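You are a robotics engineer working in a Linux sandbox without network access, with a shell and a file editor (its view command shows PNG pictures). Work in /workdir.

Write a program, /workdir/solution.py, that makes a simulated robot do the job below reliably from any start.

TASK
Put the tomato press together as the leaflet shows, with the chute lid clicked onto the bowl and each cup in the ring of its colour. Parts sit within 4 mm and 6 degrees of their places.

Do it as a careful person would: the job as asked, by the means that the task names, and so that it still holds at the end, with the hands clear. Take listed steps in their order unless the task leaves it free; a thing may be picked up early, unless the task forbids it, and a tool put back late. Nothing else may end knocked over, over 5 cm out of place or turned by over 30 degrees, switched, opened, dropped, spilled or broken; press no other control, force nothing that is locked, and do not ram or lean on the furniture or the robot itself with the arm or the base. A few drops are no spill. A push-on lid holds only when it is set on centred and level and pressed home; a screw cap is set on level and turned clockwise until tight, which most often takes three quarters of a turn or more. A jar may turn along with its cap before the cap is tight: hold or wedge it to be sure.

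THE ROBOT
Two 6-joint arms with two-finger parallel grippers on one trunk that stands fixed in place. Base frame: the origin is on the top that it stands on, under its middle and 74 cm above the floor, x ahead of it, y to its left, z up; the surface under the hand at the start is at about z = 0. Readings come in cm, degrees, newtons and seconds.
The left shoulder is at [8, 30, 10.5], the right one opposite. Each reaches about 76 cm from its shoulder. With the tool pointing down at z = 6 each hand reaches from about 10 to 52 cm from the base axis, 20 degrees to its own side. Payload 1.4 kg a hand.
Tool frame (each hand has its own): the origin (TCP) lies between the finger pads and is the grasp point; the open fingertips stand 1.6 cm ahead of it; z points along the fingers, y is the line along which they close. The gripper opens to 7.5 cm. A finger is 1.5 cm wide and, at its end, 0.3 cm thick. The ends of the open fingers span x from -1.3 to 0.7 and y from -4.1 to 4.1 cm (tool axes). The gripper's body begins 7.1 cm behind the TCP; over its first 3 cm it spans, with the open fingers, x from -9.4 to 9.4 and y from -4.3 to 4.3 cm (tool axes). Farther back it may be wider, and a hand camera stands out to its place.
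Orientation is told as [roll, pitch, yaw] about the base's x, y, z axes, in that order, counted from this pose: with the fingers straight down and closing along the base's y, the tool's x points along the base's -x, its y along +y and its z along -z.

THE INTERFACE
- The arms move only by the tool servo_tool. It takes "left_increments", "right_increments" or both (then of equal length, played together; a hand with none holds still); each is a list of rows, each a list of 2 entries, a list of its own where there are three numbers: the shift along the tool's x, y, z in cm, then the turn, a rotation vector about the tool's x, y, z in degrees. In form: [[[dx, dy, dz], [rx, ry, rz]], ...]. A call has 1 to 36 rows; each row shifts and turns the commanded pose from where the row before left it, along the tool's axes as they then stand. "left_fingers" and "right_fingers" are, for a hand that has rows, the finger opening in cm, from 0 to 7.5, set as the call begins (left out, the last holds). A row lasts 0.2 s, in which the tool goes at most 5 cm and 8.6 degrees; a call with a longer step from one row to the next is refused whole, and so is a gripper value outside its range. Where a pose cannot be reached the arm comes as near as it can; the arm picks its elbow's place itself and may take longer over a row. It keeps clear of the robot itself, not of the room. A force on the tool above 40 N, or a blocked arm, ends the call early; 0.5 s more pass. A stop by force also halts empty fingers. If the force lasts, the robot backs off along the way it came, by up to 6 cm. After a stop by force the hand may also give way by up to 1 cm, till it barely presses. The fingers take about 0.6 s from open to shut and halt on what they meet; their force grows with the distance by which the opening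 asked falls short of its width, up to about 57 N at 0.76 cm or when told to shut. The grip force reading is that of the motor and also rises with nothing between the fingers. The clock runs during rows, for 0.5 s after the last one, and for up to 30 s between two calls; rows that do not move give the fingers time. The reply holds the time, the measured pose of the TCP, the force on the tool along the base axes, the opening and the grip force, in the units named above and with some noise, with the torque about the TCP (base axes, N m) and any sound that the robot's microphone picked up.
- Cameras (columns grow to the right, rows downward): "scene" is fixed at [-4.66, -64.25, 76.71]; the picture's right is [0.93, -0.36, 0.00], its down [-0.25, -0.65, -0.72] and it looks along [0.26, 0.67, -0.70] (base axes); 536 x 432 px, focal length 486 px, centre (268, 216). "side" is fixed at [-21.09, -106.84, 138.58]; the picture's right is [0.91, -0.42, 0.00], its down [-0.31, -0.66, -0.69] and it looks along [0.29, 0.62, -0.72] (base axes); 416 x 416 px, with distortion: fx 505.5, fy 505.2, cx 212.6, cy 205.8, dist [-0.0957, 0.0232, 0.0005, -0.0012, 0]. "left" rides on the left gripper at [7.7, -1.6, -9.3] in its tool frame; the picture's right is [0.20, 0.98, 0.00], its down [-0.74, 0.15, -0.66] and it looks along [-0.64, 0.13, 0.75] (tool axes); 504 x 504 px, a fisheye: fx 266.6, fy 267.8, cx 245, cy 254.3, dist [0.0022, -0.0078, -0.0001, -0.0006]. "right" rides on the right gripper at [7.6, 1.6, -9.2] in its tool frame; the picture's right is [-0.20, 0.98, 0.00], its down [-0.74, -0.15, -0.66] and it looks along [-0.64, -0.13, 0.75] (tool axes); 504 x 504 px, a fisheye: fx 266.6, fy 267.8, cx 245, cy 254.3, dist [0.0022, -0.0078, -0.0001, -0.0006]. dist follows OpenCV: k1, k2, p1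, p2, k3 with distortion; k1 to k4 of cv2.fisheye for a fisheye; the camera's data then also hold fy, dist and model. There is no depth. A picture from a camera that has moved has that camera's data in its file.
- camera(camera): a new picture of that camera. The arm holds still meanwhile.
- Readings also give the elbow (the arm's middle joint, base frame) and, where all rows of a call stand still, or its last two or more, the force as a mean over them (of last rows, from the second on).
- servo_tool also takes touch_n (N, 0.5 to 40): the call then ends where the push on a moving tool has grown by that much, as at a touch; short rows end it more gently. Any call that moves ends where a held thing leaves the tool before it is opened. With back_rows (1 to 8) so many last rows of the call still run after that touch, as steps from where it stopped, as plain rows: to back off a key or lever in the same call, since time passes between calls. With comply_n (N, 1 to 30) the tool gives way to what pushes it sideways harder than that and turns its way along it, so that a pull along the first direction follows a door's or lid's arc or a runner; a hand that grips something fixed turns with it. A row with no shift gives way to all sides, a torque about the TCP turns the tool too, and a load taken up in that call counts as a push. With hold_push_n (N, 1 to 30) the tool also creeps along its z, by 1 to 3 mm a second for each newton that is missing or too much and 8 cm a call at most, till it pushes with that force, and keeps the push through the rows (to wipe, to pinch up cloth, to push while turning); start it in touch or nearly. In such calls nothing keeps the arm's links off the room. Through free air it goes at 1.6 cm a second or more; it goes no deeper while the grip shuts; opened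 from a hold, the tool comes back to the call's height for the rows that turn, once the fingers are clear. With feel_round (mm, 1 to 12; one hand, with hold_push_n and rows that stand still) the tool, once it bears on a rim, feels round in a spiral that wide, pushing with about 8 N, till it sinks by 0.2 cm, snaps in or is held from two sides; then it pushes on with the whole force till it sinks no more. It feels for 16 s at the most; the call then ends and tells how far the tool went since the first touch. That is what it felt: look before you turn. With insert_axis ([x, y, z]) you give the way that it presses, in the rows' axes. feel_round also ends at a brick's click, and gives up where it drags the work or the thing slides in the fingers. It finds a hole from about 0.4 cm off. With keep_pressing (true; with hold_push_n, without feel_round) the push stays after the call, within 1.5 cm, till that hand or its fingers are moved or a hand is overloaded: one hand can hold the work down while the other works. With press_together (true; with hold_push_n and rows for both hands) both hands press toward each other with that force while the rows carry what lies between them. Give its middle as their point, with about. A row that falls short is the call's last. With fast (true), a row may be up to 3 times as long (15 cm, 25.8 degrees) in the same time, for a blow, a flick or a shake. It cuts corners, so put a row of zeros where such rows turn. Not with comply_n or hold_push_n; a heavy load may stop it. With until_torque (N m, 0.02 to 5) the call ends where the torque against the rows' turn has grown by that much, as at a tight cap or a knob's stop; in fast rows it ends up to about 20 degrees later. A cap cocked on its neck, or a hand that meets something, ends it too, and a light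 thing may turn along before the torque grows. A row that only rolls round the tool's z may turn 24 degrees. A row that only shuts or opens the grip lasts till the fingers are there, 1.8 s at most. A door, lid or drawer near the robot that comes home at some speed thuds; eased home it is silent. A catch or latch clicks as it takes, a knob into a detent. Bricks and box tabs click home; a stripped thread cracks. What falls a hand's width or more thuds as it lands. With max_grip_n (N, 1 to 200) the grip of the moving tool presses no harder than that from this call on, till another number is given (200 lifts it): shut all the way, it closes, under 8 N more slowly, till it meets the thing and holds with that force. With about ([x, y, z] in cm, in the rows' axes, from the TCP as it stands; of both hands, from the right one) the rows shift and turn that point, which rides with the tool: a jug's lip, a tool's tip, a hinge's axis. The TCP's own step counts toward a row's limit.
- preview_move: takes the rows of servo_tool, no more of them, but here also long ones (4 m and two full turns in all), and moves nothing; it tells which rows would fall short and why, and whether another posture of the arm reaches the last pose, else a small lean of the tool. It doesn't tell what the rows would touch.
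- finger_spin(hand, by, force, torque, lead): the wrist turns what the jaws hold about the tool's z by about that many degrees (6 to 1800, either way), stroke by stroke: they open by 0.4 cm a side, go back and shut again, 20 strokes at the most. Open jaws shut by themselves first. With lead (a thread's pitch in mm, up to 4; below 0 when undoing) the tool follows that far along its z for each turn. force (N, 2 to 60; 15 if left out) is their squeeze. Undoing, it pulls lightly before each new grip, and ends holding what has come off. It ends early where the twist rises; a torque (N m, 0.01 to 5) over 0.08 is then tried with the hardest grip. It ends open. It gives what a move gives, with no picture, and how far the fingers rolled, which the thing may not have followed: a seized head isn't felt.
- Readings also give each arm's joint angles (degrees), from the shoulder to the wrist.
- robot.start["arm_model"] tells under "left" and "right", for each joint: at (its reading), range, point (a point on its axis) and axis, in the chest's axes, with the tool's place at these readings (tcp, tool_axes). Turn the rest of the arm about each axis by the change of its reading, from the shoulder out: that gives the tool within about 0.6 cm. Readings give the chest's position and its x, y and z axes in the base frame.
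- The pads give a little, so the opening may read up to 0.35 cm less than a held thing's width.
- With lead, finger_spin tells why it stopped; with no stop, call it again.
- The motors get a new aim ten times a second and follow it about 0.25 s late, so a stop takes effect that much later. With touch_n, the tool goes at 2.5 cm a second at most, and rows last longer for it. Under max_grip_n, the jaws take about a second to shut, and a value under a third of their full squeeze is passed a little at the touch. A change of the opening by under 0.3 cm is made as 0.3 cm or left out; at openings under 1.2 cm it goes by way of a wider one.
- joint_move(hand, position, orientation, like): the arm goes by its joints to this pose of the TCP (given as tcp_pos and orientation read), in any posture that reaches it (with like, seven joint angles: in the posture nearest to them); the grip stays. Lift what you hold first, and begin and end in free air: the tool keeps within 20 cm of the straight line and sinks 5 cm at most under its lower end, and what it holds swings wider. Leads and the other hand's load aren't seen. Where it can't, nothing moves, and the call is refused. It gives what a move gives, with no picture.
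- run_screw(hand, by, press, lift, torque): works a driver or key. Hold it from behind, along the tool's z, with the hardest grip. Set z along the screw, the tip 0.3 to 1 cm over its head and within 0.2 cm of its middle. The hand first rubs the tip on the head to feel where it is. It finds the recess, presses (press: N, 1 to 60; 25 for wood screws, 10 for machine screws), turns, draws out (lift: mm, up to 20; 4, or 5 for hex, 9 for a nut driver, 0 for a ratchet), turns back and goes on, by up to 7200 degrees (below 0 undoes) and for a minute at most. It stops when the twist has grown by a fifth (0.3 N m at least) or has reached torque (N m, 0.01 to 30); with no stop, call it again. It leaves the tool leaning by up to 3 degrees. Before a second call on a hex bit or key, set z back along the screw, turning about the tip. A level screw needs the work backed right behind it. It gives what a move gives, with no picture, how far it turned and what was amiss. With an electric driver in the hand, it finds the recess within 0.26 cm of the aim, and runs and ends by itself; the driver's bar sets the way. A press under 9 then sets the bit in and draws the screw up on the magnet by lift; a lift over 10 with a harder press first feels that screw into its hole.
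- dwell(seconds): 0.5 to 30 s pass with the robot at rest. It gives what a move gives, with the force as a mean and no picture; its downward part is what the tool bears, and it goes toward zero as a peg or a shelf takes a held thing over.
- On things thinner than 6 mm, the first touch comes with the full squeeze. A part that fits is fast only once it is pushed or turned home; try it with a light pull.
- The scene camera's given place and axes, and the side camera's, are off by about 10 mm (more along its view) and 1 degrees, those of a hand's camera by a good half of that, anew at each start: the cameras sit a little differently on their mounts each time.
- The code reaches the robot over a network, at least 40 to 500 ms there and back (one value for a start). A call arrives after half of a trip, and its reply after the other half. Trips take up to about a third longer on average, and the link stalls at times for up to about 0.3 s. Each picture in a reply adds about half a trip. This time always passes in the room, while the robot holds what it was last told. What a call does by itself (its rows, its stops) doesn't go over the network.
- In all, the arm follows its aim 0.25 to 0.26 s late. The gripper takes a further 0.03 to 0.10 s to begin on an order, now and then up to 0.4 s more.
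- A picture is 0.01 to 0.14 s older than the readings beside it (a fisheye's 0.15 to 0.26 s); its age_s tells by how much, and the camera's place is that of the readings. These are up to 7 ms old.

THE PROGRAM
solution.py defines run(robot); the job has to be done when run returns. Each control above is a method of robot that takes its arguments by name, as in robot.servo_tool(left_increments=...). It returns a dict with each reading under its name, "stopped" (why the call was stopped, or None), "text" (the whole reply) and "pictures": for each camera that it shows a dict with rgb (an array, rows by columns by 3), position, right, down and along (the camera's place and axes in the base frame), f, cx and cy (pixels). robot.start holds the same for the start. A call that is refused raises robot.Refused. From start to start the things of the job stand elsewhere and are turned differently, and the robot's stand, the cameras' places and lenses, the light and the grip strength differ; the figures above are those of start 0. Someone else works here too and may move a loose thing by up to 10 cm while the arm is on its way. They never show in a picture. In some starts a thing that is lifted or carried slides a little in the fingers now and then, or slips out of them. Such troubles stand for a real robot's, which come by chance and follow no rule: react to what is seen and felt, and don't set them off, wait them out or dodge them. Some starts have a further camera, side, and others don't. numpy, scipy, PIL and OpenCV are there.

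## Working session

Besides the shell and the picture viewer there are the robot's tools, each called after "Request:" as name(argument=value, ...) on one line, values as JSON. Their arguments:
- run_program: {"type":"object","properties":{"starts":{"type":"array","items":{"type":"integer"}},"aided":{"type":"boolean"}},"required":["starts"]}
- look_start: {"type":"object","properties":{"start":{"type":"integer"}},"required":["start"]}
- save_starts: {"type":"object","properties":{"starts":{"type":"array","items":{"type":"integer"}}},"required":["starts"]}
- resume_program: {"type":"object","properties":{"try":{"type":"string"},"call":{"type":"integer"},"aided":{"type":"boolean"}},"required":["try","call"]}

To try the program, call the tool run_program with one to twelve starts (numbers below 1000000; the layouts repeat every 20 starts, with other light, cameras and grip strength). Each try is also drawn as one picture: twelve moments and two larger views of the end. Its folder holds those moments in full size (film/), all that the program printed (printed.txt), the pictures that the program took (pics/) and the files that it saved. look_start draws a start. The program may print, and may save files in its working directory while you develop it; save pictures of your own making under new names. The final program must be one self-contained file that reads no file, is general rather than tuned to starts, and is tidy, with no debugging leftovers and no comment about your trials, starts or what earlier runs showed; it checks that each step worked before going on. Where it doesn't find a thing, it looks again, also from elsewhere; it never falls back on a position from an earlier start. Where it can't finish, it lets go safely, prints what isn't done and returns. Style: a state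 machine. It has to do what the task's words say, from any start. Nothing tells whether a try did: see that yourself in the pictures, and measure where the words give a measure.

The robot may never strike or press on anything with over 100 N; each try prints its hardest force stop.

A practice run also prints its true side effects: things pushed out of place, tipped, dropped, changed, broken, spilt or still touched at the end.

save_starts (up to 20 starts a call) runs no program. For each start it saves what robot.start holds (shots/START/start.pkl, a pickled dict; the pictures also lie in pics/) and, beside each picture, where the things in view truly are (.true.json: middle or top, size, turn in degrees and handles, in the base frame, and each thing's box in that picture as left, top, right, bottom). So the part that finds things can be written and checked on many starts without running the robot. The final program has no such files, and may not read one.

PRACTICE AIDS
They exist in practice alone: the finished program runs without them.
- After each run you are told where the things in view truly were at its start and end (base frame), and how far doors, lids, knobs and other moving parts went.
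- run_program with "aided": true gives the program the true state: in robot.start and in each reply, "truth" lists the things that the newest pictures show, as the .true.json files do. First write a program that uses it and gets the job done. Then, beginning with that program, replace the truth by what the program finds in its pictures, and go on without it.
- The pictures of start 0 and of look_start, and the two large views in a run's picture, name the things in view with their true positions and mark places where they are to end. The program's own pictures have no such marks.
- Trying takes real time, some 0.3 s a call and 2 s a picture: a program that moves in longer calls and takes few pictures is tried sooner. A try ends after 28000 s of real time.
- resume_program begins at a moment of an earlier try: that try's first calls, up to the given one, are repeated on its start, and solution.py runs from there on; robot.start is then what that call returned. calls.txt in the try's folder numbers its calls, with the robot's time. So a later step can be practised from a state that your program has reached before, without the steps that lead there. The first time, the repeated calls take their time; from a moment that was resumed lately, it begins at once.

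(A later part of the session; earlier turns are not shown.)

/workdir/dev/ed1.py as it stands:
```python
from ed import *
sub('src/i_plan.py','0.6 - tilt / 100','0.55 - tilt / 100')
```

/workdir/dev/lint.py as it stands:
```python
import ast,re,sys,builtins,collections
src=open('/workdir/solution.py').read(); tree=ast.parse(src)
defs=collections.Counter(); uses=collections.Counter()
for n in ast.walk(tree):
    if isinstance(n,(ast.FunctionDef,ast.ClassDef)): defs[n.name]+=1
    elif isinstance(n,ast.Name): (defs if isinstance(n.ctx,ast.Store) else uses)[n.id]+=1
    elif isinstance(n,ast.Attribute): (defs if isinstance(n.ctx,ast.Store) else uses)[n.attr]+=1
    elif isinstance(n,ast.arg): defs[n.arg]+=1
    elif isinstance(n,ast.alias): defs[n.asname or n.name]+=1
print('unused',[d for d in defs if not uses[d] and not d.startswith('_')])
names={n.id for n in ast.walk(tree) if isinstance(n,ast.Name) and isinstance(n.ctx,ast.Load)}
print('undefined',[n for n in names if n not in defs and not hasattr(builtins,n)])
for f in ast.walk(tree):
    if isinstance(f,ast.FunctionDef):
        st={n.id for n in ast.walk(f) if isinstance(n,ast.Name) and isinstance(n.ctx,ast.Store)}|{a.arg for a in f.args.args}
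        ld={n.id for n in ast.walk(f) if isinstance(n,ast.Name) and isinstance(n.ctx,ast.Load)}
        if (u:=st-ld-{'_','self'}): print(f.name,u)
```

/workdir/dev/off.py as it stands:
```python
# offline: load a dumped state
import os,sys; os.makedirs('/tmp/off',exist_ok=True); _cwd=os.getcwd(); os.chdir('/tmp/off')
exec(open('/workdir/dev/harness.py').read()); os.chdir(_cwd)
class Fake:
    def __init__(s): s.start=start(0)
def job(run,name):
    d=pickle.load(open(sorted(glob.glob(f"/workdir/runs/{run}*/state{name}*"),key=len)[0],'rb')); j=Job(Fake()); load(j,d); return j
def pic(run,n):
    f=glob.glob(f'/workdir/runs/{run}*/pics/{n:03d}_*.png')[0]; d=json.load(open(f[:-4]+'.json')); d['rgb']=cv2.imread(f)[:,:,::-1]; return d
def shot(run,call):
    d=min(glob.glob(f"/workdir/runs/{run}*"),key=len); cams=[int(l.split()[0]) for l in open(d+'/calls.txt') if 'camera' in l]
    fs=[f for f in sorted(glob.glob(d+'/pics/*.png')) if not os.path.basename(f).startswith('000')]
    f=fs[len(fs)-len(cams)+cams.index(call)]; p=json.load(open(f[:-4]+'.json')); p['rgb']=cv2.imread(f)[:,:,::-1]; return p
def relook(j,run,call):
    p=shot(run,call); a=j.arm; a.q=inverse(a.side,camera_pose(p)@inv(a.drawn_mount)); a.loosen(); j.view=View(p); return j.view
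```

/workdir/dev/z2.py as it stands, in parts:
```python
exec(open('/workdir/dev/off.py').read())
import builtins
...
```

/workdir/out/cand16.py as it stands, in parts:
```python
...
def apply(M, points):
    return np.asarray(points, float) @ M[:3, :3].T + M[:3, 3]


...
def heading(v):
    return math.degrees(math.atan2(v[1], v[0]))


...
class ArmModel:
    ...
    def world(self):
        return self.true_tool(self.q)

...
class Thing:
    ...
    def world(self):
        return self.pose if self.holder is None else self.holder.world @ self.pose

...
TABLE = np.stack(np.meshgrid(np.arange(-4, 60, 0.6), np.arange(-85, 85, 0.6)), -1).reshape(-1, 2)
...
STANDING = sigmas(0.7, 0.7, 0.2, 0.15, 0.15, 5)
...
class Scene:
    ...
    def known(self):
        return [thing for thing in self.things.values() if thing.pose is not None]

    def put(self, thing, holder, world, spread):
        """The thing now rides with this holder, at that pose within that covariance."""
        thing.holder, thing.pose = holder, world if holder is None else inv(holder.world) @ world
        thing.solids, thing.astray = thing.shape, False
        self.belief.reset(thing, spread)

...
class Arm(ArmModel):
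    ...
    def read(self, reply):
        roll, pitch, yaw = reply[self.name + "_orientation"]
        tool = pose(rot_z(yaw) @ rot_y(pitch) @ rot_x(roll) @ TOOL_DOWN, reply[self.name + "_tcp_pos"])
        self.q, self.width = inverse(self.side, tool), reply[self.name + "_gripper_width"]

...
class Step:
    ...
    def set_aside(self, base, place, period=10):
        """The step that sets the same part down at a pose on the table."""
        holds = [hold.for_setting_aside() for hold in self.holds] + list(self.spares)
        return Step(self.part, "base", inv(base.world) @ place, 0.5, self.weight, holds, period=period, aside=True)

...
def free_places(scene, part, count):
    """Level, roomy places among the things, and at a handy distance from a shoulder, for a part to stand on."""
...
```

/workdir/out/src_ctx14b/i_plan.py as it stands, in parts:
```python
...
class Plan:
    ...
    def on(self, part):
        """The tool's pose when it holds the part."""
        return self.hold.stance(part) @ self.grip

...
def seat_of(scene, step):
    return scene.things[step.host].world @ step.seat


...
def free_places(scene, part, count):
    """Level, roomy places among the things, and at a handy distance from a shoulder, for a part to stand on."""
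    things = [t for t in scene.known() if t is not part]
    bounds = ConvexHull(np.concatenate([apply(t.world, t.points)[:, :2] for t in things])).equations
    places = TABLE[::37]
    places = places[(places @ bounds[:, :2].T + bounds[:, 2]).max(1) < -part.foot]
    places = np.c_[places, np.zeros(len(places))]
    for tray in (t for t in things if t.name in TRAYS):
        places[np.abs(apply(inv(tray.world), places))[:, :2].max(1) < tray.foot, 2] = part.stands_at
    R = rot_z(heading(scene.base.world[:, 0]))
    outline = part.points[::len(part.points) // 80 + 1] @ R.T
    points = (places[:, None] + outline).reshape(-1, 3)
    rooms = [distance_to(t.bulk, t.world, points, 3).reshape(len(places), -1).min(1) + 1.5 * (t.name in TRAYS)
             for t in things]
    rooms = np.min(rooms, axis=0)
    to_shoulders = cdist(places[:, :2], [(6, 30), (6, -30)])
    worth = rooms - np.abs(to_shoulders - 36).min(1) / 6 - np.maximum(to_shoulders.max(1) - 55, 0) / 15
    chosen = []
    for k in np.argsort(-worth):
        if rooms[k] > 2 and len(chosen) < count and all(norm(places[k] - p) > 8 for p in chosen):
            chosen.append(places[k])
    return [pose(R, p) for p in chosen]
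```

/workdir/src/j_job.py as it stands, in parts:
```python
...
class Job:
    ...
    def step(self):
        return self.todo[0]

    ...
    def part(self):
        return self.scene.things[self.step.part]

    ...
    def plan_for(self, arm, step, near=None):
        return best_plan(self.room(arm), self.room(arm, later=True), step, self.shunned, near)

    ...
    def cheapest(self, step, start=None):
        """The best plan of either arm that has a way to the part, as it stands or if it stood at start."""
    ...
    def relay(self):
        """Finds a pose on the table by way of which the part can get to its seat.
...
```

Request:
run_program(starts=[166,172,173,174,175,176,177,178,199,206,208,215])

```text
start 166: the program ran to its end; ended at 503 s after 230 calls; force stops 0; side effects: none; picture: runs/057_start166/film.png
truly, at the start (base frame, cm): tomato press base middle [32.5, 18.6, 7.5], turned -88.0 degrees; green skin cup middle [26.5, -1.2, 3.9], turned -86.0 degrees; red sauce cup middle [27.7, -19.9, 3.9], turned -116.0 degrees; press bowl middle [37.6, 55.9, 3.5], turned -86.0 degrees; shaft seal middle [29.8, 43.4, 1.0], turned -175.0 degrees; wiper cage middle [39.4, 40.4, 3.6], turned -86.0 degrees; sieve basket middle [22.6, 56.5, 4.2], turned -86.0 degrees; press auger middle [6.9, -10.8, 3.7], turned 139.0 degrees; feed funnel middle [41.9, -22.4, 2.2], turned -157.0 degrees; tomato pusher middle [23.2, 46.2, 4.4], turned -86.0 degrees; chute lid middle [41.9, -2.8, 4.7], turned -86.0 degrees; green drying tray middle [31.9, 48.3, 0.6], turned -86.0 degrees; white drying tray middle [35.6, -10.6, 0.6], turned -86.0 degrees
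truly, at the end (base frame, cm): tomato press base middle [32.5, 18.6, 7.5], turned -88.0 degrees; green skin cup middle [25.8, 24.1, 4.0], turned -87.0 degrees; red sauce cup middle [26.3, 12.6, 4.0], turned -126.0 degrees; press bowl middle [35.1, 18.7, 13.1], turned -88.0 degrees; shaft seal middle [35.5, 18.8, 11.1], turned -175.0 degrees; wiper cage middle [35.6, 18.7, 13.7], turned -148.0 degrees; sieve basket middle [35.4, 18.9, 14.3], turned -159.0 degrees; press auger middle [35.5, 18.8, 15.6], turned -146.0 degrees; feed funnel middle [35.5, 18.8, 24.5], turned -136.0 degrees; tomato pusher middle [35.5, 18.8, 23.7], turned 149.0 degrees; chute lid middle [35.6, 18.7, 19.7], turned -60.0 degrees; green drying tray middle [31.9, 48.3, 0.6], turned -86.0 degrees; white drying tray middle [35.6, -10.6, 0.6], turned -86.0 degrees; press leaflet middle [60.4, 20.5, 13.3], turned -86.0 degrees
The press is put together.

start 172: the program ran to its end; ended at 630 s after 277 calls; force stops 0; side effects: none; picture: runs/057_start172/film.png
truly, at the start (base frame, cm): tomato press base middle [27.0, 18.9, 7.5], turned -87.0 degrees; green skin cup middle [29.2, -3.6, 3.9], turned -137.0 degrees; red sauce cup middle [31.8, -15.5, 3.9], turned -77.0 degrees; press bowl middle [37.6, 55.9, 3.5], turned -86.0 degrees; shaft seal middle [23.9, 40.0, 1.0], turned 170.0 degrees; wiper cage middle [35.4, 40.8, 3.6], turned -23.0 degrees; sieve basket middle [22.6, 56.5, 4.2], turned -86.0 degrees; press auger middle [29.5, -24.5, 4.1], turned -82.0 degrees; feed funnel middle [46.2, -23.6, 2.2], turned -5.0 degrees; tomato pusher middle [21.1, 47.5, 4.4], turned -78.0 degrees; chute lid middle [42.6, -7.3, 4.7], turned 5.0 degrees; white drying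 tray middle [36.6, -13.4, 0.6], turned -82.0 degrees; press leaflet middle [60.4, 20.6, 13.3], turned -86.0 degrees; green drying tray middle [31.9, 48.3, 0.6], turned -86.0 degrees
truly, at the end (base frame, cm): tomato press base middle [27.0, 18.9, 7.5], turned -87.0 degrees; green skin cup middle [20.3, 24.4, 4.0], turned -146.0 degrees; red sauce cup middle [20.9, 13.0, 4.0], turned -70.0 degrees; press bowl middle [29.5, 19.1, 13.1], turned -88.0 degrees; shaft seal middle [30.0, 19.1, 11.1], turned 34.0 degrees; wiper cage middle [29.9, 19.1, 13.7], turned -87.0 degrees; sieve basket middle [30.0, 19.2, 14.3], turned -82.0 degrees; press auger middle [30.0, 19.0, 15.6], turned -87.0 degrees; feed funnel middle [29.9, 19.1, 24.5], turned 104.0 degrees; tomato pusher middle [29.9, 19.2, 23.7], turned 132.0 degrees; chute lid middle [29.9, 19.1, 19.7], turned 5.0 degrees; green drying tray middle [31.9, 48.3, 0.6], turned -86.0 degrees; white drying tray middle [36.6, -13.4, 0.6], turned -82.0 degrees; press leaflet middle [60.4, 20.6, 13.3], turned -86.0 degrees
sieve: the arm was stopped: stopped in row 7 (left hand): the held thing left the tool; the commanded pose is now the measured one
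sieve: it isn't in the fingers
pusher: it slid in the fingers
pusher: as it is held, it can't be set on its seat
The press is put together.

start 173: the program ran to its end; ended at 654 s after 280 calls; force stops 0; side effects: none; picture: runs/057_start173/film.png
truly, at the start (base frame, cm): tomato press base middle [32.0, 8.5, 7.5], turned -87.0 degrees; green skin cup middle [24.1, -13.2, 3.9], turned -81.0 degrees; red sauce cup middle [25.7, -23.1, 3.9], turned -81.0 degrees; press bowl middle [36.4, 48.3, 3.5], turned -87.0 degrees; shaft seal middle [22.4, 30.3, 1.0], turned -87.0 degrees; wiper cage middle [33.2, 30.8, 3.6], turned -123.0 degrees; sieve basket middle [21.0, 52.0, 4.2], turned -2.0 degrees; press auger middle [25.1, -35.5, 4.1], turned -171.0 degrees; feed funnel middle [38.6, -28.3, 2.2], turned -65.0 degrees; tomato pusher middle [20.3, 37.6, 4.4], turned 137.0 degrees; chute lid middle [39.7, -13.4, 4.7], turned -81.0 degrees; white drying tray middle [34.1, -21.8, 0.6], turned -81.0 degrees; green drying tray middle [30.7, 40.8, 0.6], turned -87.0 degrees; press leaflet middle [60.1, 15.8, 13.3], turned -90.0 degrees
truly, at the end (base frame, cm): tomato press base middle [32.0, 8.5, 7.5], turned -87.0 degrees; green skin cup middle [25.3, 13.9, 4.0], turned -65.0 degrees; red sauce cup middle [25.9, 2.4, 4.0], turned -97.0 degrees; press bowl middle [34.5, 8.5, 13.1], turned -86.0 degrees; shaft seal middle [35.0, 8.6, 11.1], turned -47.0 degrees; wiper cage middle [34.9, 8.7, 13.7], turned -86.0 degrees; sieve basket middle [35.1, 8.5, 14.3], turned -132.0 degrees; press auger middle [35.0, 8.6, 15.6], turned -27.0 degrees; feed funnel middle [35.0, 8.6, 24.5], turned -54.0 degrees; tomato pusher middle [35.1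, 8.7, 23.7], turned 10.0 degrees; chute lid middle [35.0, 8.6, 19.7], turned -72.0 degrees; white drying tray middle [34.1, -21.8, 0.6], turned -81.0 degrees; green drying tray middle [30.7, 40.8, 0.6], turned -87.0 degrees; press leaflet middle [60.1, 15.8, 13.3], turned -90.0 degrees
seal: the arm was stopped: stopped in row 1 (left hand): the held thing left the tool; the commanded pose is now the measured one
seal: it isn't in the fingers
seal: the arm was stopped: stopped in row 6 (left hand): the held thing left the tool; the commanded pose is now the measured one
seal: it isn't in the fingers
auger: it isn't where it was
The press is put together.

start 174: the program ran to its end; ended at 476 s after 230 calls; force stops 0; side effects: none; picture: runs/057_start174/film.png
truly, at the start (base frame, cm): tomato press base middle [33.9, -21.2, 7.5], turned -87.0 degrees; green skin cup middle [24.7, -45.6, 3.9], turned -76.0 degrees; red sauce cup middle [30.1, -64.8, 3.9], turned -64.0 degrees; press bowl middle [38.1, 16.4, 3.5], turned -89.0 degrees; shaft seal middle [28.6, 0.2, 1.0], turned 30.0 degrees; wiper cage middle [39.2, 0.8, 3.6], turned -89.0 degrees; sieve basket middle [23.1, 17.8, 4.2], turned -89.0 degrees; press auger middle [7.4, -59.5, 3.7], turned 38.0 degrees; feed funnel middle [41.9, -57.5, 2.2], turned -83.0 degrees; tomato pusher middle [19.8, 7.6, 4.4], turned 166.0 degrees; chute lid middle [40.1, -44.5, 4.7], turned -76.0 degrees; white drying tray middle [35.3, -53.3, 0.6], turned -76.0 degrees; green drying tray middle [32.1, 9.1, 0.6], turned -89.0 degrees
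truly, at the end (base frame, cm): tomato press base middle [33.9, -21.2, 7.5], turned -87.0 degrees; green skin cup middle [27.4, -15.8, 4.0], turned -3.0 degrees; red sauce cup middle [27.8, -27.2, 4.0], turned 44.0 degrees; press bowl middle [36.5, -21.1, 13.1], turned -88.0 degrees; shaft seal middle [36.9, -21.1, 11.1], turned 51.0 degrees; wiper cage middle [37.0, -21.0, 13.7], turned -88.0 degrees; sieve basket middle [36.7, -21.1, 14.3], turned -154.0 degrees; press auger middle [36.9, -21.0, 15.6], turned 153.0 degrees; feed funnel middle [36.9, -21.1, 24.5], turned -25.0 degrees; tomato pusher middle [37.0, -21.1, 23.7], turned 106.0 degrees; chute lid middle [37.0, -21.1, 19.7], turned -34.0 degrees; white drying tray middle [35.3, -53.3, 0.6], turned -76.0 degrees; press leaflet middle [59.4, -20.3, 13.3], turned -91.0 degrees; green drying tray middle [32.1, 9.1, 0.6], turned -89.0 degrees
The press is put together.

start 175: the program ran to its end; ended at 576 s after 235 calls; force stops 0; side effects: none; picture: runs/057_start175/film.png
truly, at the start (base frame, cm): tomato press base middle [33.2, 18.8, 7.5], turned -86.0 degrees; green skin cup middle [25.7, -1.4, 3.9], turned -141.0 degrees; red sauce cup middle [17.9, -15.3, 3.5], turned 68.0 degrees; press bowl middle [37.2, 57.0, 3.5], turned -86.0 degrees; shaft seal middle [23.4, 36.0, 1.0], turned -50.0 degrees; wiper cage middle [41.2, 40.6, 3.6], turned 173.0 degrees; sieve basket middle [22.1, 57.6, 4.2], turned -86.0 degrees; press auger middle [28.7, -16.2, 4.1], turned 75.0 degrees; feed funnel middle [40.0, -21.2, 2.2], turned -92.0 degrees; tomato pusher middle [24.6, 46.7, 4.4], turned -84.0 degrees; chute lid middle [42.5, -3.4, 4.7], turned -82.0 degrees; white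 drying tray middle [36.8, -11.7, 0.6], turned -82.0 degrees; press leaflet middle [60.4, 20.5, 13.3], turned -86.0 degrees; green drying tray middle [31.5, 49.4, 0.6], turned -86.0 degrees
truly, at the end (base frame, cm): tomato press base middle [33.2, 18.8, 7.5], turned -86.0 degrees; green skin cup middle [26.4, 24.1, 4.0], turned -135.0 degrees; red sauce cup middle [27.2, 12.7, 4.0], turned 156.0 degrees; press bowl middle [35.7, 19.1, 13.1], turned -87.0 degrees; shaft seal middle [36.2, 19.0, 11.1], turned 31.0 degrees; wiper cage middle [36.1, 19.1, 13.7], turned 153.0 degrees; sieve basket middle [36.1, 19.0, 14.3], turned -178.0 degrees; press auger middle [36.2, 19.0, 15.6], turned 94.0 degrees; feed funnel middle [36.1, 19.2, 24.5], turned -69.0 degrees; tomato pusher middle [36.1, 19.2, 23.7], turned 142.0 degrees; chute lid middle [36.2, 19.1, 19.7], turned -65.0 degrees; green drying tray middle [31.5, 49.4, 0.6], turned -86.0 degrees; press leaflet middle [60.4, 20.5, 13.3], turned -86.0 degrees; white drying tray middle [36.8, -11.7, 0.6], turned -82.0 degrees
The press is put together.

start 176: the program ran to its end; ended at 237 s after 68 calls; force stops 0; side effects: none; picture: runs/057_start176/film.png
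truly, at the start (base frame, cm): tomato press base middle [38.2, -26.2, 7.5], turned -86.0 degrees; green skin cup middle [35.3, -46.2, 3.9], turned 172.0 degrees; red sauce cup middle [12.5, -56.9, 3.5], turned 176.0 degrees; press bowl middle [43.1, 13.3, 3.6], turned -131.0 degrees; shaft seal middle [35.1, -8.8, 1.0], turned 90.0 degrees; wiper cage middle [44.4, -4.6, 3.6], turned -86.0 degrees; sieve basket middle [27.6, 11.5, 4.2], turned -86.0 degrees; press auger middle [33.2, -69.3, 4.1], turned -10.0 degrees; feed funnel middle [45.0, -66.0, 2.2], turned 86.0 degrees; tomato pusher middle [27.9, -8.7, 4.4], turned 48.0 degrees; chute lid middle [47.5, -48.7, 4.7], turned -85.0 degrees; green drying tray middle [36.9, 3.3, 0.6], turned -86.0 degrees; white drying tray middle [41.4, -56.7, 0.6], turned -85.0 degrees
truly, at the end (base frame, cm): tomato press base middle [38.2, -26.2, 7.5], turned -86.0 degrees; green skin cup middle [31.4, -20.9, 4.0], turned -155.0 degrees; red sauce cup middle [32.1, -32.3, 4.0], turned -78.0 degrees; press bowl middle [43.1, 13.3, 3.6], turned -131.0 degrees; shaft seal middle [35.1, -8.8, 1.0], turned 89.0 degrees; wiper cage middle [37.0, 0.3, 3.6], turned -88.0 degrees; sieve basket middle [27.6, 11.5, 4.2], turned -86.0 degrees; press auger middle [33.2, -69.3, 4.1], turned -10.0 degrees; feed funnel middle [45.0, -66.0, 2.2], turned 86.0 degrees; tomato pusher middle [27.9, -8.7, 4.4], turned 48.0 degrees; chute lid middle [47.5, -48.7, 4.7], turned -85.0 degrees; green drying tray middle [36.9, 3.3, 0.6], turned -86.0 degrees; white drying tray middle [41.4, -56.7, 0.6], turned -85.0 degrees
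bowl: this hand can't take it as it stands
bowl: no grip takes it from where it is to its seat
bowl: it has been looked at anew
bowl: no grip takes it from where it is to its seat
bowl: it has been looked at anew
bowl: no grip takes it from where it is to its seat
Not put in place: bowl, seal, cage, sieve, auger, lid, funnel, pusher.

start 177: the program ran to its end; ended at 633 s after 248 calls; force stops 0; side effects: none; picture: runs/057_start177/film.png
truly, at the start (base frame, cm): tomato press base middle [35.4, 13.9, 7.5], turned -89.0 degrees; green skin cup middle [26.0, -4.6, 3.9], turned 27.0 degrees; red sauce cup middle [26.5, -22.7, 3.9], turned 179.0 degrees; press bowl middle [37.9, 52.4, 3.5], turned -84.0 degrees; shaft seal middle [28.6, 30.3, 1.0], turned -107.0 degrees; wiper cage middle [39.4, 35.4, 3.6], turned -86.0 degrees; sieve basket middle [20.8, 53.7, 4.2], turned -26.0 degrees; press auger middle [17.5, -20.9, 3.7], turned -87.0 degrees; feed funnel middle [41.2, -24.2, 2.2], turned -137.0 degrees; tomato pusher middle [23.2, 41.2, 4.4], turned -86.0 degrees; chute lid middle [41.9, -7.8, 4.7], turned -86.0 degrees; white drying tray middle [35.6, -15.6, 0.6], turned -86.0 degrees; green drying tray middle [31.9, 43.3, 0.6], turned -86.0 degrees; press leaflet middle [60.6, 16.1, 13.3], turned -87.0 degrees
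truly, at the end (base frame, cm): tomato press base middle [35.4, 13.9, 7.5], turned -89.0 degrees; green skin cup middle [28.9, 19.5, 4.0], turned 40.0 degrees; red sauce cup middle [29.3, 8.0, 4.0], turned 169.0 degrees; press bowl middle [37.9, 14.1, 13.1], turned -90.0 degrees; shaft seal middle [38.4, 14.1, 11.1], turned -30.0 degrees; wiper cage middle [38.5, 14.2, 13.7], turned -151.0 degrees; sieve basket middle [38.4, 14.0, 14.3], turned -144.0 degrees; feed funnel middle [38.4, 14.1, 24.5], turned -106.0 degrees; tomato pusher middle [38.3, 14.1, 23.7], turned 136.0 degrees; chute lid middle [38.4, 14.1, 19.7], turned -77.0 degrees; green drying tray middle [31.9, 43.3, 0.6], turned -86.0 degrees; white drying tray middle [35.6, -15.6, 0.6], turned -86.0 degrees; press leaflet middle [60.6, 16.1, 13.3], turned -87.0 degrees
cage: it doesn't sit right
cage: it is turned on its seat
The press is put together.

start 178: the program ran to its end; ended at 548 s after 242 calls; force stops 0; side effects: none; picture: runs/057_start178/film.png
truly, at the start (base frame, cm): tomato press base middle [33.3, 18.6, 7.5], turned -87.0 degrees; green skin cup middle [26.9, -1.4, 3.9], turned -104.0 degrees; red sauce cup middle [27.0, -13.2, 3.9], turned -85.0 degrees; press bowl middle [35.3, 55.8, 3.5], turned -8.0 degrees; shaft seal middle [22.2, 38.0, 1.0], turned -88.0 degrees; wiper cage middle [32.8, 39.8, 3.6], turned 101.0 degrees; sieve basket middle [21.6, 56.8, 4.2], turned -88.0 degrees; press auger middle [8.7, -9.0, 3.7], turned -107.0 degrees; feed funnel middle [40.9, -23.1, 2.2], turned -162.0 degrees; tomato pusher middle [21.9, 46.4, 4.4], turned -88.0 degrees; chute lid middle [41.6, -4.4, 4.7], turned -85.0 degrees; green drying tray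 middle [30.7, 48.3, 0.6], turned -88.0 degrees; white drying tray middle [35.5, -12.4, 0.6], turned -85.0 degrees
truly, at the end (base frame, cm): tomato press base middle [33.3, 18.6, 7.5], turned -87.0 degrees; green skin cup middle [26.6, 23.9, 4.0], turned -95.0 degrees; red sauce cup middle [27.1, 12.5, 4.0], turned -96.0 degrees; press bowl middle [35.8, 18.6, 13.1], turned -87.0 degrees; shaft seal middle [36.2, 18.7, 11.1], turned -46.0 degrees; wiper cage middle [36.2, 18.7, 13.7], turned 93.0 degrees; sieve basket middle [36.1, 18.9, 14.3], turned 163.0 degrees; press auger middle [36.3, 18.7, 15.6], turned -28.0 degrees; feed funnel middle [36.2, 18.7, 24.5], turned -141.0 degrees; tomato pusher middle [36.2, 18.7, 23.7], turned 137.0 degrees; chute lid middle [36.3, 18.7, 19.7], turned -68.0 degrees; green drying tray middle [30.7, 48.3, 0.6], turned -88.0 degrees; white drying tray middle [35.5, -12.4, 0.6], turned -85.0 degrees; press leaflet middle [58.6, 30.6, 13.3], turned -87.0 degrees
red cup: it isn't where it was
The press is put together.

start 199: the program ran to its end; ended at 575 s after 258 calls; force stops 0; side effects: none; picture: runs/057_start199/film.png
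truly, at the start (base frame, cm): tomato press base middle [33.2, 8.8, 7.5], turned -86.0 degrees; green skin cup middle [26.2, -15.4, 3.9], turned -83.0 degrees; red sauce cup middle [30.4, -30.6, 3.9], turned 72.0 degrees; press bowl middle [37.6, 45.9, 3.5], turned -86.0 degrees; shaft seal middle [28.4, 25.3, 1.0], turned -175.0 degrees; wiper cage middle [39.4, 30.4, 3.6], turned -86.0 degrees; sieve basket middle [21.3, 49.1, 4.2], turned -111.0 degrees; press auger middle [16.2, -27.7, 3.7], turned -110.0 degrees; feed funnel middle [43.6, -31.1, 2.2], turned -83.0 degrees; tomato pusher middle [23.2, 36.2, 4.4], turned -86.0 degrees; chute lid middle [41.7, -16.0, 4.7], turned -83.0 degrees; white drying tray middle [35.9, -24.2, 0.6], turned -83.0 degrees; green drying tray middle [31.9, 38.3, 0.6], turned -86.0 degrees; press leaflet middle [59.3, 8.9, 13.3], turned -90.0 degrees
truly, at the end (base frame, cm): tomato press base middle [33.2, 8.8, 7.5], turned -86.0 degrees; green skin cup middle [26.4, 14.1, 4.0], turned -72.0 degrees; red sauce cup middle [27.2, 2.7, 4.0], turned 87.0 degrees; press bowl middle [35.8, 9.0, 13.1], turned -87.0 degrees; shaft seal middle [36.1, 9.0, 11.1], turned -123.0 degrees; wiper cage middle [36.3, 9.0, 13.7], turned -147.0 degrees; sieve basket middle [36.2, 8.9, 14.3], turned 111.0 degrees; press auger middle [36.3, 9.0, 15.6], turned -144.0 degrees; feed funnel middle [36.2, 9.0, 24.5], turned -79.0 degrees; tomato pusher middle [36.2, 8.9, 23.7], turned -114.0 degrees; chute lid middle [36.2, 9.0, 19.7], turned -65.0 degrees; white drying tray middle [35.9, -24.2, 0.6], turned -83.0 degrees; green drying tray middle [31.9, 38.3, 0.6], turned -86.0 degrees
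auger: no grip takes it from where it is to its seat
The press is put together.

start 206: the program ran to its end; ended at 500 s after 236 calls; force stops 0; side effects: none; picture: runs/057_start206/film.png
truly, at the start (base frame, cm): tomato press base middle [32.5, 18.6, 7.5], turned -88.0 degrees; green skin cup middle [26.5, -1.2, 3.9], turned -86.0 degrees; red sauce cup middle [27.7, -19.9, 3.9], turned -116.0 degrees; press bowl middle [37.6, 55.9, 3.5], turned -86.0 degrees; shaft seal middle [29.8, 43.4, 1.0], turned -175.0 degrees; wiper cage middle [39.4, 40.4, 3.6], turned -86.0 degrees; sieve basket middle [22.6, 56.5, 4.2], turned -86.0 degrees; press auger middle [6.9, -10.8, 3.7], turned 139.0 degrees; feed funnel middle [41.9, -22.4, 2.2], turned -157.0 degrees; tomato pusher middle [23.2, 46.2, 4.4], turned -86.0 degrees; chute lid middle [41.9, -2.8, 4.7], turned -86.0 degrees; green drying tray middle [31.9, 48.3, 0.6], turned -86.0 degrees; white drying tray middle [35.6, -10.6, 0.6], turned -86.0 degrees
truly, at the end (base frame, cm): tomato press base middle [32.5, 18.6, 7.5], turned -88.0 degrees; green skin cup middle [25.9, 24.1, 4.0], turned -77.0 degrees; red sauce cup middle [26.3, 12.5, 4.0], turned -128.0 degrees; press bowl middle [35.1, 18.8, 13.1], turned -89.0 degrees; shaft seal middle [35.4, 18.8, 11.1], turned 166.0 degrees; wiper cage middle [35.6, 18.7, 13.7], turned -148.0 degrees; sieve basket middle [35.3, 18.9, 14.3], turned -168.0 degrees; press auger middle [35.5, 18.7, 15.6], turned -147.0 degrees; feed funnel middle [35.5, 18.9, 24.5], turned -128.0 degrees; tomato pusher middle [35.6, 18.9, 23.7], turned 138.0 degrees; chute lid middle [35.5, 18.8, 19.7], turned -60.0 degrees; green drying tray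 middle [31.9, 48.3, 0.6], turned -86.0 degrees; white drying tray middle [35.6, -10.6, 0.6], turned -86.0 degrees; press leaflet middle [60.4, 20.5, 13.3], turned -86.0 degrees
The press is put together.

start 208: the program ran to its end; ended at 558 s after 231 calls; force stops 0; side effects: none; picture: runs/057_start208/film.png
truly, at the start (base frame, cm): tomato press base middle [33.2, 18.8, 7.5], turned -86.0 degrees; green skin cup middle [25.9, -7.4, 3.9], turned 85.0 degrees; red sauce cup middle [30.6, -19.0, 3.9], turned 130.0 degrees; press bowl middle [35.8, 56.2, 3.5], turned -92.0 degrees; shaft seal middle [19.0, 40.7, 1.0], turned -38.0 degrees; wiper cage middle [36.2, 40.6, 3.6], turned -92.0 degrees; sieve basket middle [19.4, 60.5, 4.2], turned -51.0 degrees; press auger middle [10.6, -11.3, 3.7], turned -142.0 degrees; feed funnel middle [46.0, -21.7, 2.2], turned 152.0 degrees; tomato pusher middle [20.6, 47.8, 4.4], turned -92.0 degrees; chute lid middle [39.2, -4.6, 4.7], turned 149.0 degrees; press leaflet middle [59.8, 26.9, 13.3], turned -87.0 degrees; white drying tray middle [35.6, -10.6, 0.6], turned -86.0 degrees; green drying tray middle [29.4, 49.2, 0.6], turned -92.0 degrees
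truly, at the end (base frame, cm): tomato press base middle [33.2, 18.8, 7.5], turned -86.0 degrees; green skin cup middle [26.5, 24.0, 4.0], turned 92.0 degrees; red sauce cup middle [27.2, 12.8, 4.0], turned 139.0 degrees; press bowl middle [35.8, 19.0, 13.1], turned -87.0 degrees; shaft seal middle [36.2, 19.0, 11.1], turned 13.0 degrees; wiper cage middle [36.1, 18.9, 13.7], turned -158.0 degrees; sieve basket middle [36.2, 19.2, 14.3], turned -123.0 degrees; press auger middle [36.2, 19.0, 15.6], turned -86.0 degrees; feed funnel middle [36.2, 19.0, 24.5], turned 150.0 degrees; tomato pusher middle [36.2, 19.0, 23.7], turned 120.0 degrees; chute lid middle [36.2, 19.0, 19.7], turned 172.0 degrees; green drying tray middle [29.4, 49.2, 0.6], turned -92.0 degrees; press leaflet middle [59.8, 26.9, 13.3], turned -87.0 degrees; white drying tray middle [35.6, -10.6, 0.6], turned -86.0 degrees
The press is put together.

start 215: the program ran to its end; ended at 519 s after 238 calls; force stops 0; side effects: none; picture: runs/057_start215/film.png
truly, at the start (base frame, cm): tomato press base middle [33.2, 18.8, 7.5], turned -86.0 degrees; green skin cup middle [25.7, -1.4, 3.9], turned -141.0 degrees; red sauce cup middle [17.9, -15.3, 3.5], turned 68.0 degrees; press bowl middle [37.2, 57.0, 3.5], turned -86.0 degrees; shaft seal middle [23.4, 36.0, 1.0], turned -50.0 degrees; wiper cage middle [41.2, 40.6, 3.6], turned 173.0 degrees; sieve basket middle [22.1, 57.6, 4.2], turned -86.0 degrees; press auger middle [28.7, -16.2, 4.1], turned 75.0 degrees; feed funnel middle [40.0, -21.2, 2.2], turned -92.0 degrees; tomato pusher middle [24.6, 46.7, 4.4], turned -84.0 degrees; chute lid middle [42.5, -3.4, 4.7], turned -82.0 degrees; white drying tray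 middle [36.8, -11.7, 0.6], turned -82.0 degrees; press leaflet middle [60.4, 20.5, 13.3], turned -86.0 degrees; green drying tray middle [31.5, 49.4, 0.6], turned -86.0 degrees
truly, at the end (base frame, cm): tomato press base middle [33.2, 18.8, 7.5], turned -86.0 degrees; green skin cup middle [26.6, 24.1, 4.0], turned -135.0 degrees; red sauce cup middle [27.3, 12.6, 4.0], turned 140.0 degrees; press bowl middle [35.7, 19.0, 13.1], turned -87.0 degrees; shaft seal middle [36.1, 19.1, 11.1], turned 19.0 degrees; wiper cage middle [36.2, 19.0, 13.7], turned 155.0 degrees; sieve basket middle [36.1, 19.2, 14.3], turned -168.0 degrees; press auger middle [36.2, 19.0, 15.6], turned 94.0 degrees; feed funnel middle [36.1, 19.0, 24.5], turned -70.0 degrees; tomato pusher middle [36.2, 19.0, 23.7], turned 152.0 degrees; chute lid middle [36.2, 19.1, 19.7], turned -65.0 degrees; green drying tray middle [31.5, 49.4, 0.6], turned -86.0 degrees; press leaflet middle [60.4, 20.5, 13.3], turned -86.0 degrees; white drying tray middle [36.8, -11.7, 0.6], turned -82.0 degrees
The press is put together.
```

```bash
cd /workdir; nproc; for s in 176 208; do ls -l --time-style=full-iso runs/057_start$s/solution.py runs/057_start$s/film.png | awk '{print $7,$9}'; done; ls runs/057_start176/pics | grep png | tail -8; tail -16 runs/057_start176/calls.txt; ls runs/057_start208/pics | grep png | tr '\n' ' '
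```

```text
2
00:00:00.000000000 runs/057_start176/film.png
08:36:48.995248220 runs/057_start176/solution.py
00:00:00.000000000 runs/057_start208/film.png
08:35:51.154906423 runs/057_start208/solution.py
066_right.png
068_right.png
074_right.png
077_right.png
080_right.png
084_left.png
087_left.png
090_left.png
53 153.9 s servo_tool
54 156.0 s servo_tool
55 157.5 s servo_tool
56 159.6 s servo_tool
57 159.9 s camera
58 167.5 s servo_tool
59 167.8 s camera
60 178.9 s servo_tool
61 179.2 s camera
62 198.0 s servo_tool
63 204.1 s servo_tool
64 204.4 s camera
65 218.1 s servo_tool
66 218.4 s camera
67 235.9 s servo_tool
68 236.3 s camera
000_left.png 000_right.png 000_scene.png 000_side.png 008_left.png 011_right.png 014_left.png 018_right.png 021_right.png 024_left.png 029_right.png 031_right.png 038_right.png 041_right.png 043_right.png 054_right.png 060_left.png 062_left.png 069_left.png 072_left.png 074_left.png 080_left.png 083_left.png 085_left.png 093_left.png 096_left.png 099_left.png 106_left.png 109_left.png 111_left.png 119_left.png 122_left.png 126_left.png 134_left.png 136_left.png 139_left.png 144_left.png 147_left.png 149_left.png 155_left.png 158_left.png 160_left.png 165_left.png 168_left.png 171_left.png 176_left.png 179_left.png 181_left.png 186_left.png 189_left.png 191_left.png 197_left.png 200_left.png 202_left.png 207_left.png 209_left.png 213_left.png 221_left.png 224_left.png 226_left.png 231_left.png 233_left.png 235_left.png 243_left.png 246_left.png 248_left.png 254_left.png 257_left.png 259_left.png 268_left.png 270_left.png 
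```

View /workdir/runs/057_start176/film.png

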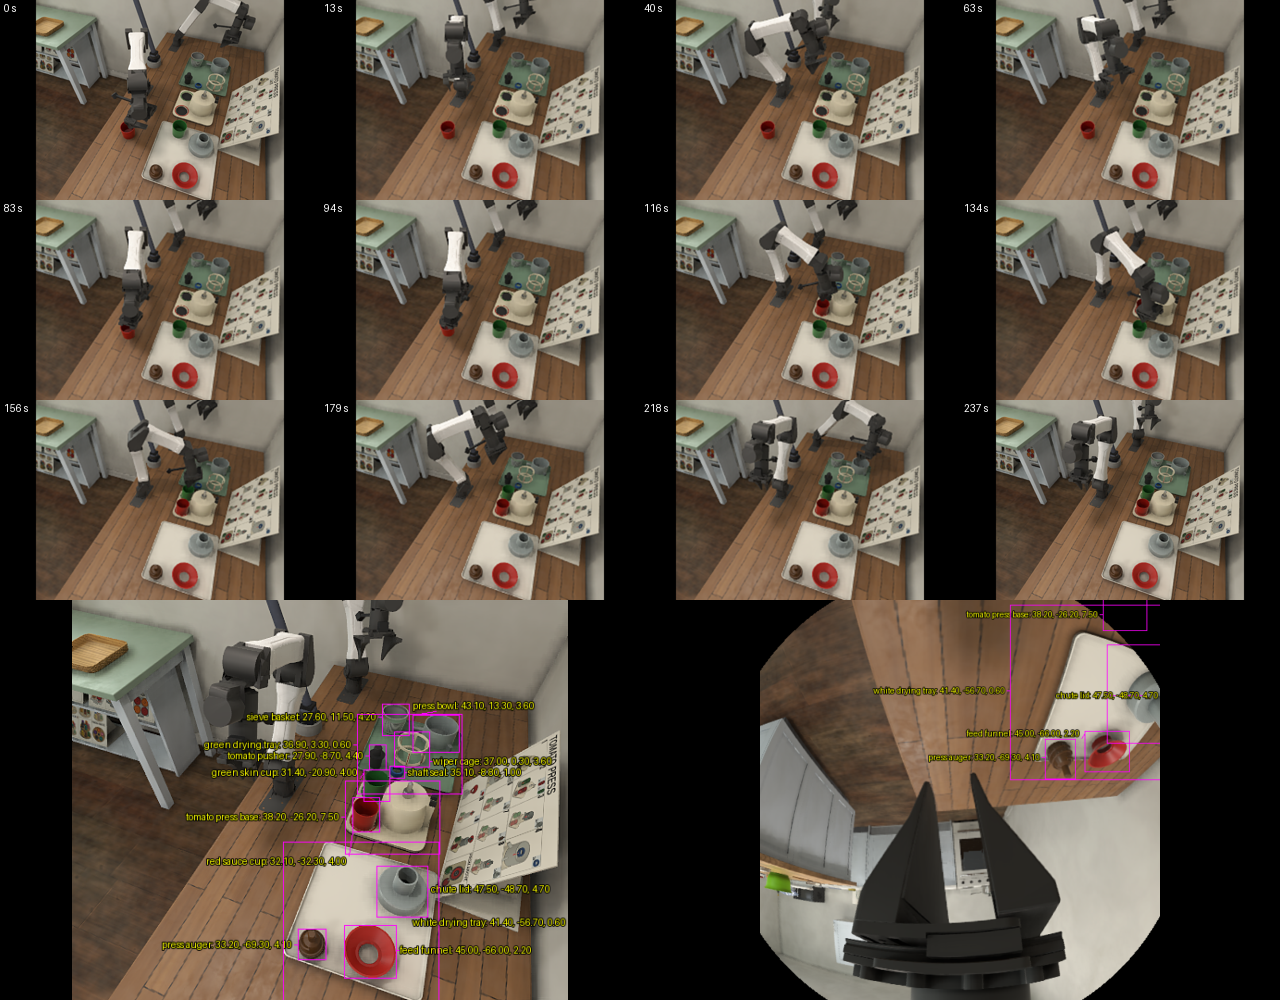

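```bash
cd /workdir && export OMP_NUM_THREADS=1 OPENBLAS_NUM_THREADS=1 && grep -n "^choose\|  plan \|!!" runs/055_start196/log.txt | sed -n 7,20p; cat > dev/z4.py <<'E'
exec(open('/workdir/dev/off.py').read())
import builtins
P=builtins.print
f=[f for f in sorted(glob.glob('/workdir/runs/055_start196/state*_choose.pkl'))][2]
j=job('055_start196',os.path.basename(f)[5:-4])
P(j.step.part,np.round(j.part.world[:3,3],1),round(heading(j.part.world[:,0])))
cage=j.scene.things['cage']
for xy in (None,(37.0,0.3)):
    if xy: W=cage.world.copy(); W[:2,3]=xy; j.scene.put(cage,None,W,STANDING)
    for a in j.arms.values():
        p=j.plan_for(a,j.step); P(xy,a.name,p and (p.choice,round(p.cost,1)))
pl=free_places(j.scene,j.part,5); P('places',[np.round(p[:3,3],1) for p in pl])
for p in pl:
    q=j.cheapest(j.step,p); r=j.cheapest(j.step.set_aside(j.scene.base,p,j.step.period)); P(np.round(p[:2,3]),'onward',q and q.arm.name,'aside',r and r.arm.name,flush=True)
E
timeout 60 python dev/z4.py & python - <<'E'
import cv2,numpy as np
ims=[cv2.imread(f'/workdir/runs/057_start176/pics/{n}.png') for n in ('077_right','080_right','084_left')]+[cv2.imread(f'/workdir/runs/057_start208/pics/{n}.png') for n in ('165_left','168_left','171_left')]
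cv2.imwrite('/workdir/out/m176.png',np.vstack([np.hstack(ims[:3]),np.hstack(ims[3:])]))
E
wait
```

```text
60:  plan right tilt 20 drop 0.0 cost 2.7
74:  plan right tilt 20 drop 0.0 cost 2.7
92:choose #57 bowl 589s
93:  plan right tilt 50 drop 0.0 cost 9.1
97:  plan right tilt 50 drop 0.0 cost 9.7
113:  plan right tilt 50 drop 0.0 cost 9.7
131:choose #80 seal 704s
132:  plan right tilt 18 drop 0.5 cost 22.1
136:  plan right tilt 18 drop 0.5 cost 22.1
152:  plan right tilt 18 drop 0.3 cost 22.1
167:choose #101 cage 844s
168:  plan right tilt 30 drop 1.1 cost 7.9
172:  plan right tilt 30 drop 1.1 cost 7.9
186:  plan right tilt 30 drop 1.1 cost 7.9
bowl [42.8 13.1  0.5] -130
None left None
None right ((np.int64(150), -1, 50), np.float64(9.1))
(37.0, 0.3) left None
(37.0, 0.3) right None
places [array([ 35. , -58.6,   0. ])]
[ 35. -59.] onward right aside None
```

View /workdir/out/m176.png

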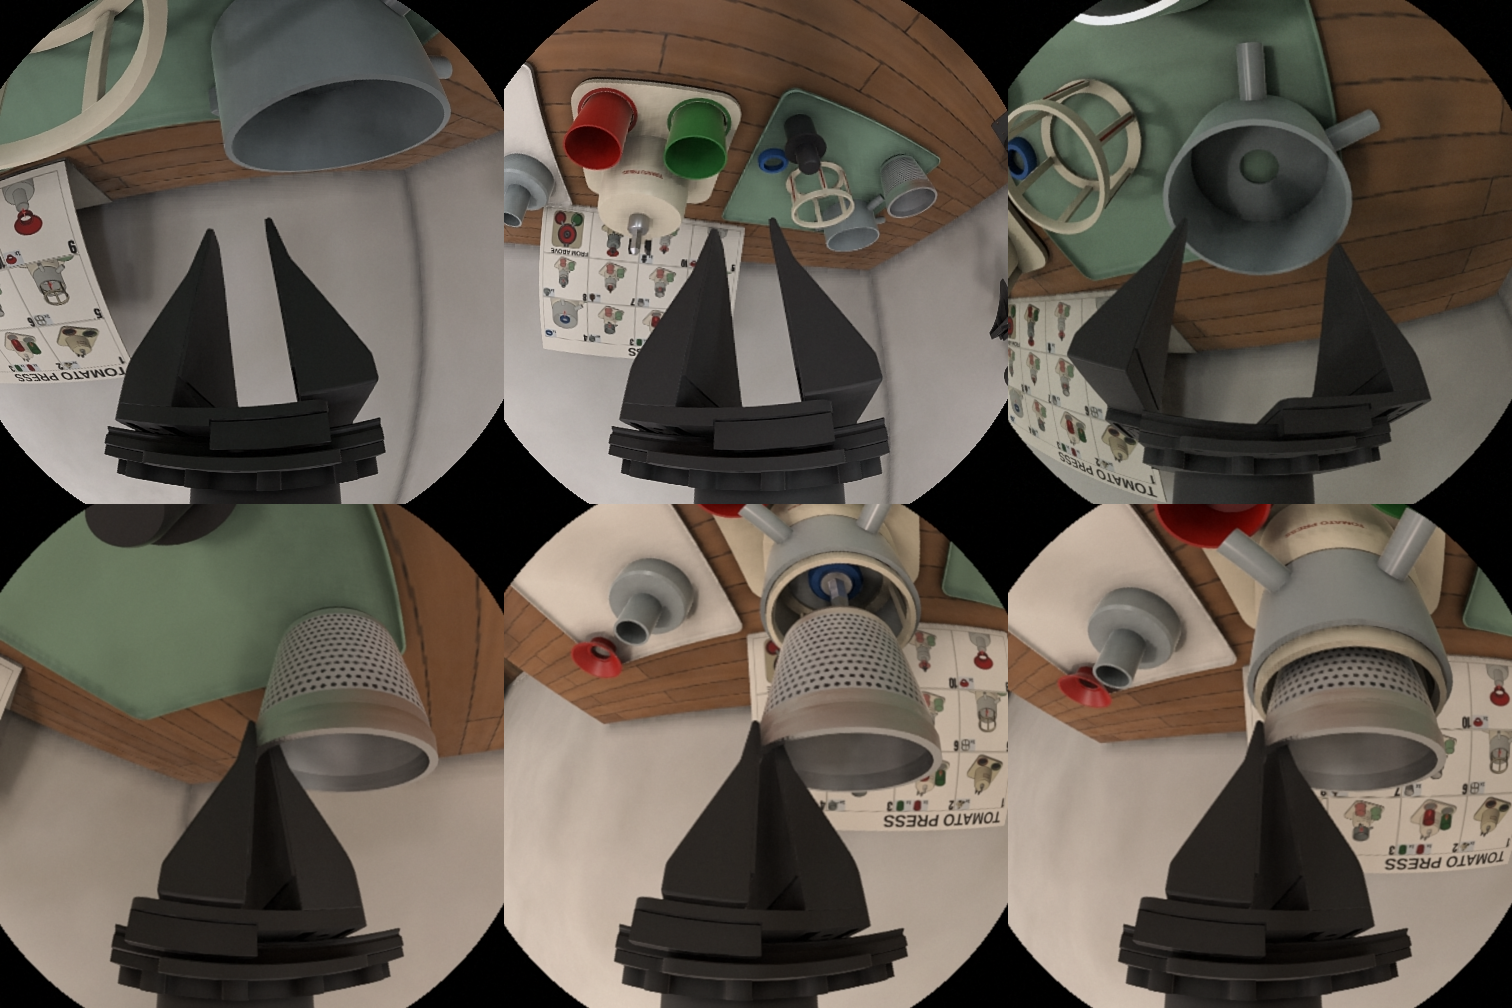

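```bash
cd /workdir && export OMP_NUM_THREADS=1 OPENBLAS_NUM_THREADS=1 && cp -r src out/src_ctx15a && python - <<'E'
p='src/i_plan.py'
s=open(p).read()
def sub(a,b):
    global s
    assert s.count(a)==1,a; s=s.replace(a,b)
sub('''    """Level, roomy places among the things, and at a handy distance from a shoulder, for a part to stand on."""
    things = [t for t in scene.known() if t is not part]
    bounds = ConvexHull(np.concatenate([apply(t.world, t.points)[:, :2] for t in things])).equations
    places = TABLE[::37]
    places = places[(places @ bounds[:, :2].T + bounds[:, 2]).max(1) < -part.foot]
    places = np.c_[places, np.zeros(len(places))]
''','''    """Level, roomy places at a handy distance from a shoulder, for a part to stand on.

    Those among the things come first, then those between them and the shoulders."""
    things, shoulders = [t for t in scene.known() if t is not part], [(6, 30), (6, -30)]
    taken, places = np.concatenate([apply(t.world, t.points)[:, :2] for t in things]), TABLE[::37]
    among, between = ((places @ bounds[:, :2].T + bounds[:, 2]).max(1) < -part.foot
                      for bounds in (ConvexHull(taken).equations, ConvexHull(np.r_[taken, shoulders]).equations))
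    fit = among | between & (cdist(places, shoulders + [(0, 0)]).min(1) > part.foot + 10)
    places, among = np.c_[places, np.zeros(len(places))][fit], among[fit]
''')
sub("cdist(places[:, :2], [(6, 30), (6, -30)])","cdist(places[:, :2], shoulders)")
sub("    for k in np.argsort(-worth):","    for k in np.lexsort((-worth, ~among)):")
open(p,'w').write(s)
E
python dev/build.py /workdir/out/cand17.py; sed -i 's/for xy in (None,(37.0,0.3)):/for xy in ((37.0,0.3),):/' dev/z4.py; cat >> dev/z4.py <<'E'
t=time.time(); r=j.relay(); P('relay ->',r.__name__,j.plan.arm.name,np.round(seat_of(j.scene,j.step)[:3,3],1),'foot',j.part.foot,round(time.time()-t))
E
timeout 70 python dev/z4.py
```

```text
2401 lines
bowl [42.8 13.1  0.5] -130
(37.0, 0.3) left None
(37.0, 0.3) right None
places [array([ 35. , -58.6,   0. ]), array([12.2, 13.4,  0. ]), array([ 15.2, -13.6,   0. ]), array([ 31.4, -48.4,   0. ]), array([ 23.6, -44.8,   0. ])]
[ 35. -59.] onward right aside None
[12. 13.] onward right aside left
[ 15. -14.] onward right aside left
[ 31. -48.] onward right aside right
[ 24. -45.] onward right aside right
relay -> reach left [ 15.2 -13.6   0. ] foot 5.5 23
```

```bash
cd /workdir && cp out/cand17.py solution.py && python dev/lint.py
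```

```text
unused []
undefined ['why', 'refusal']
```

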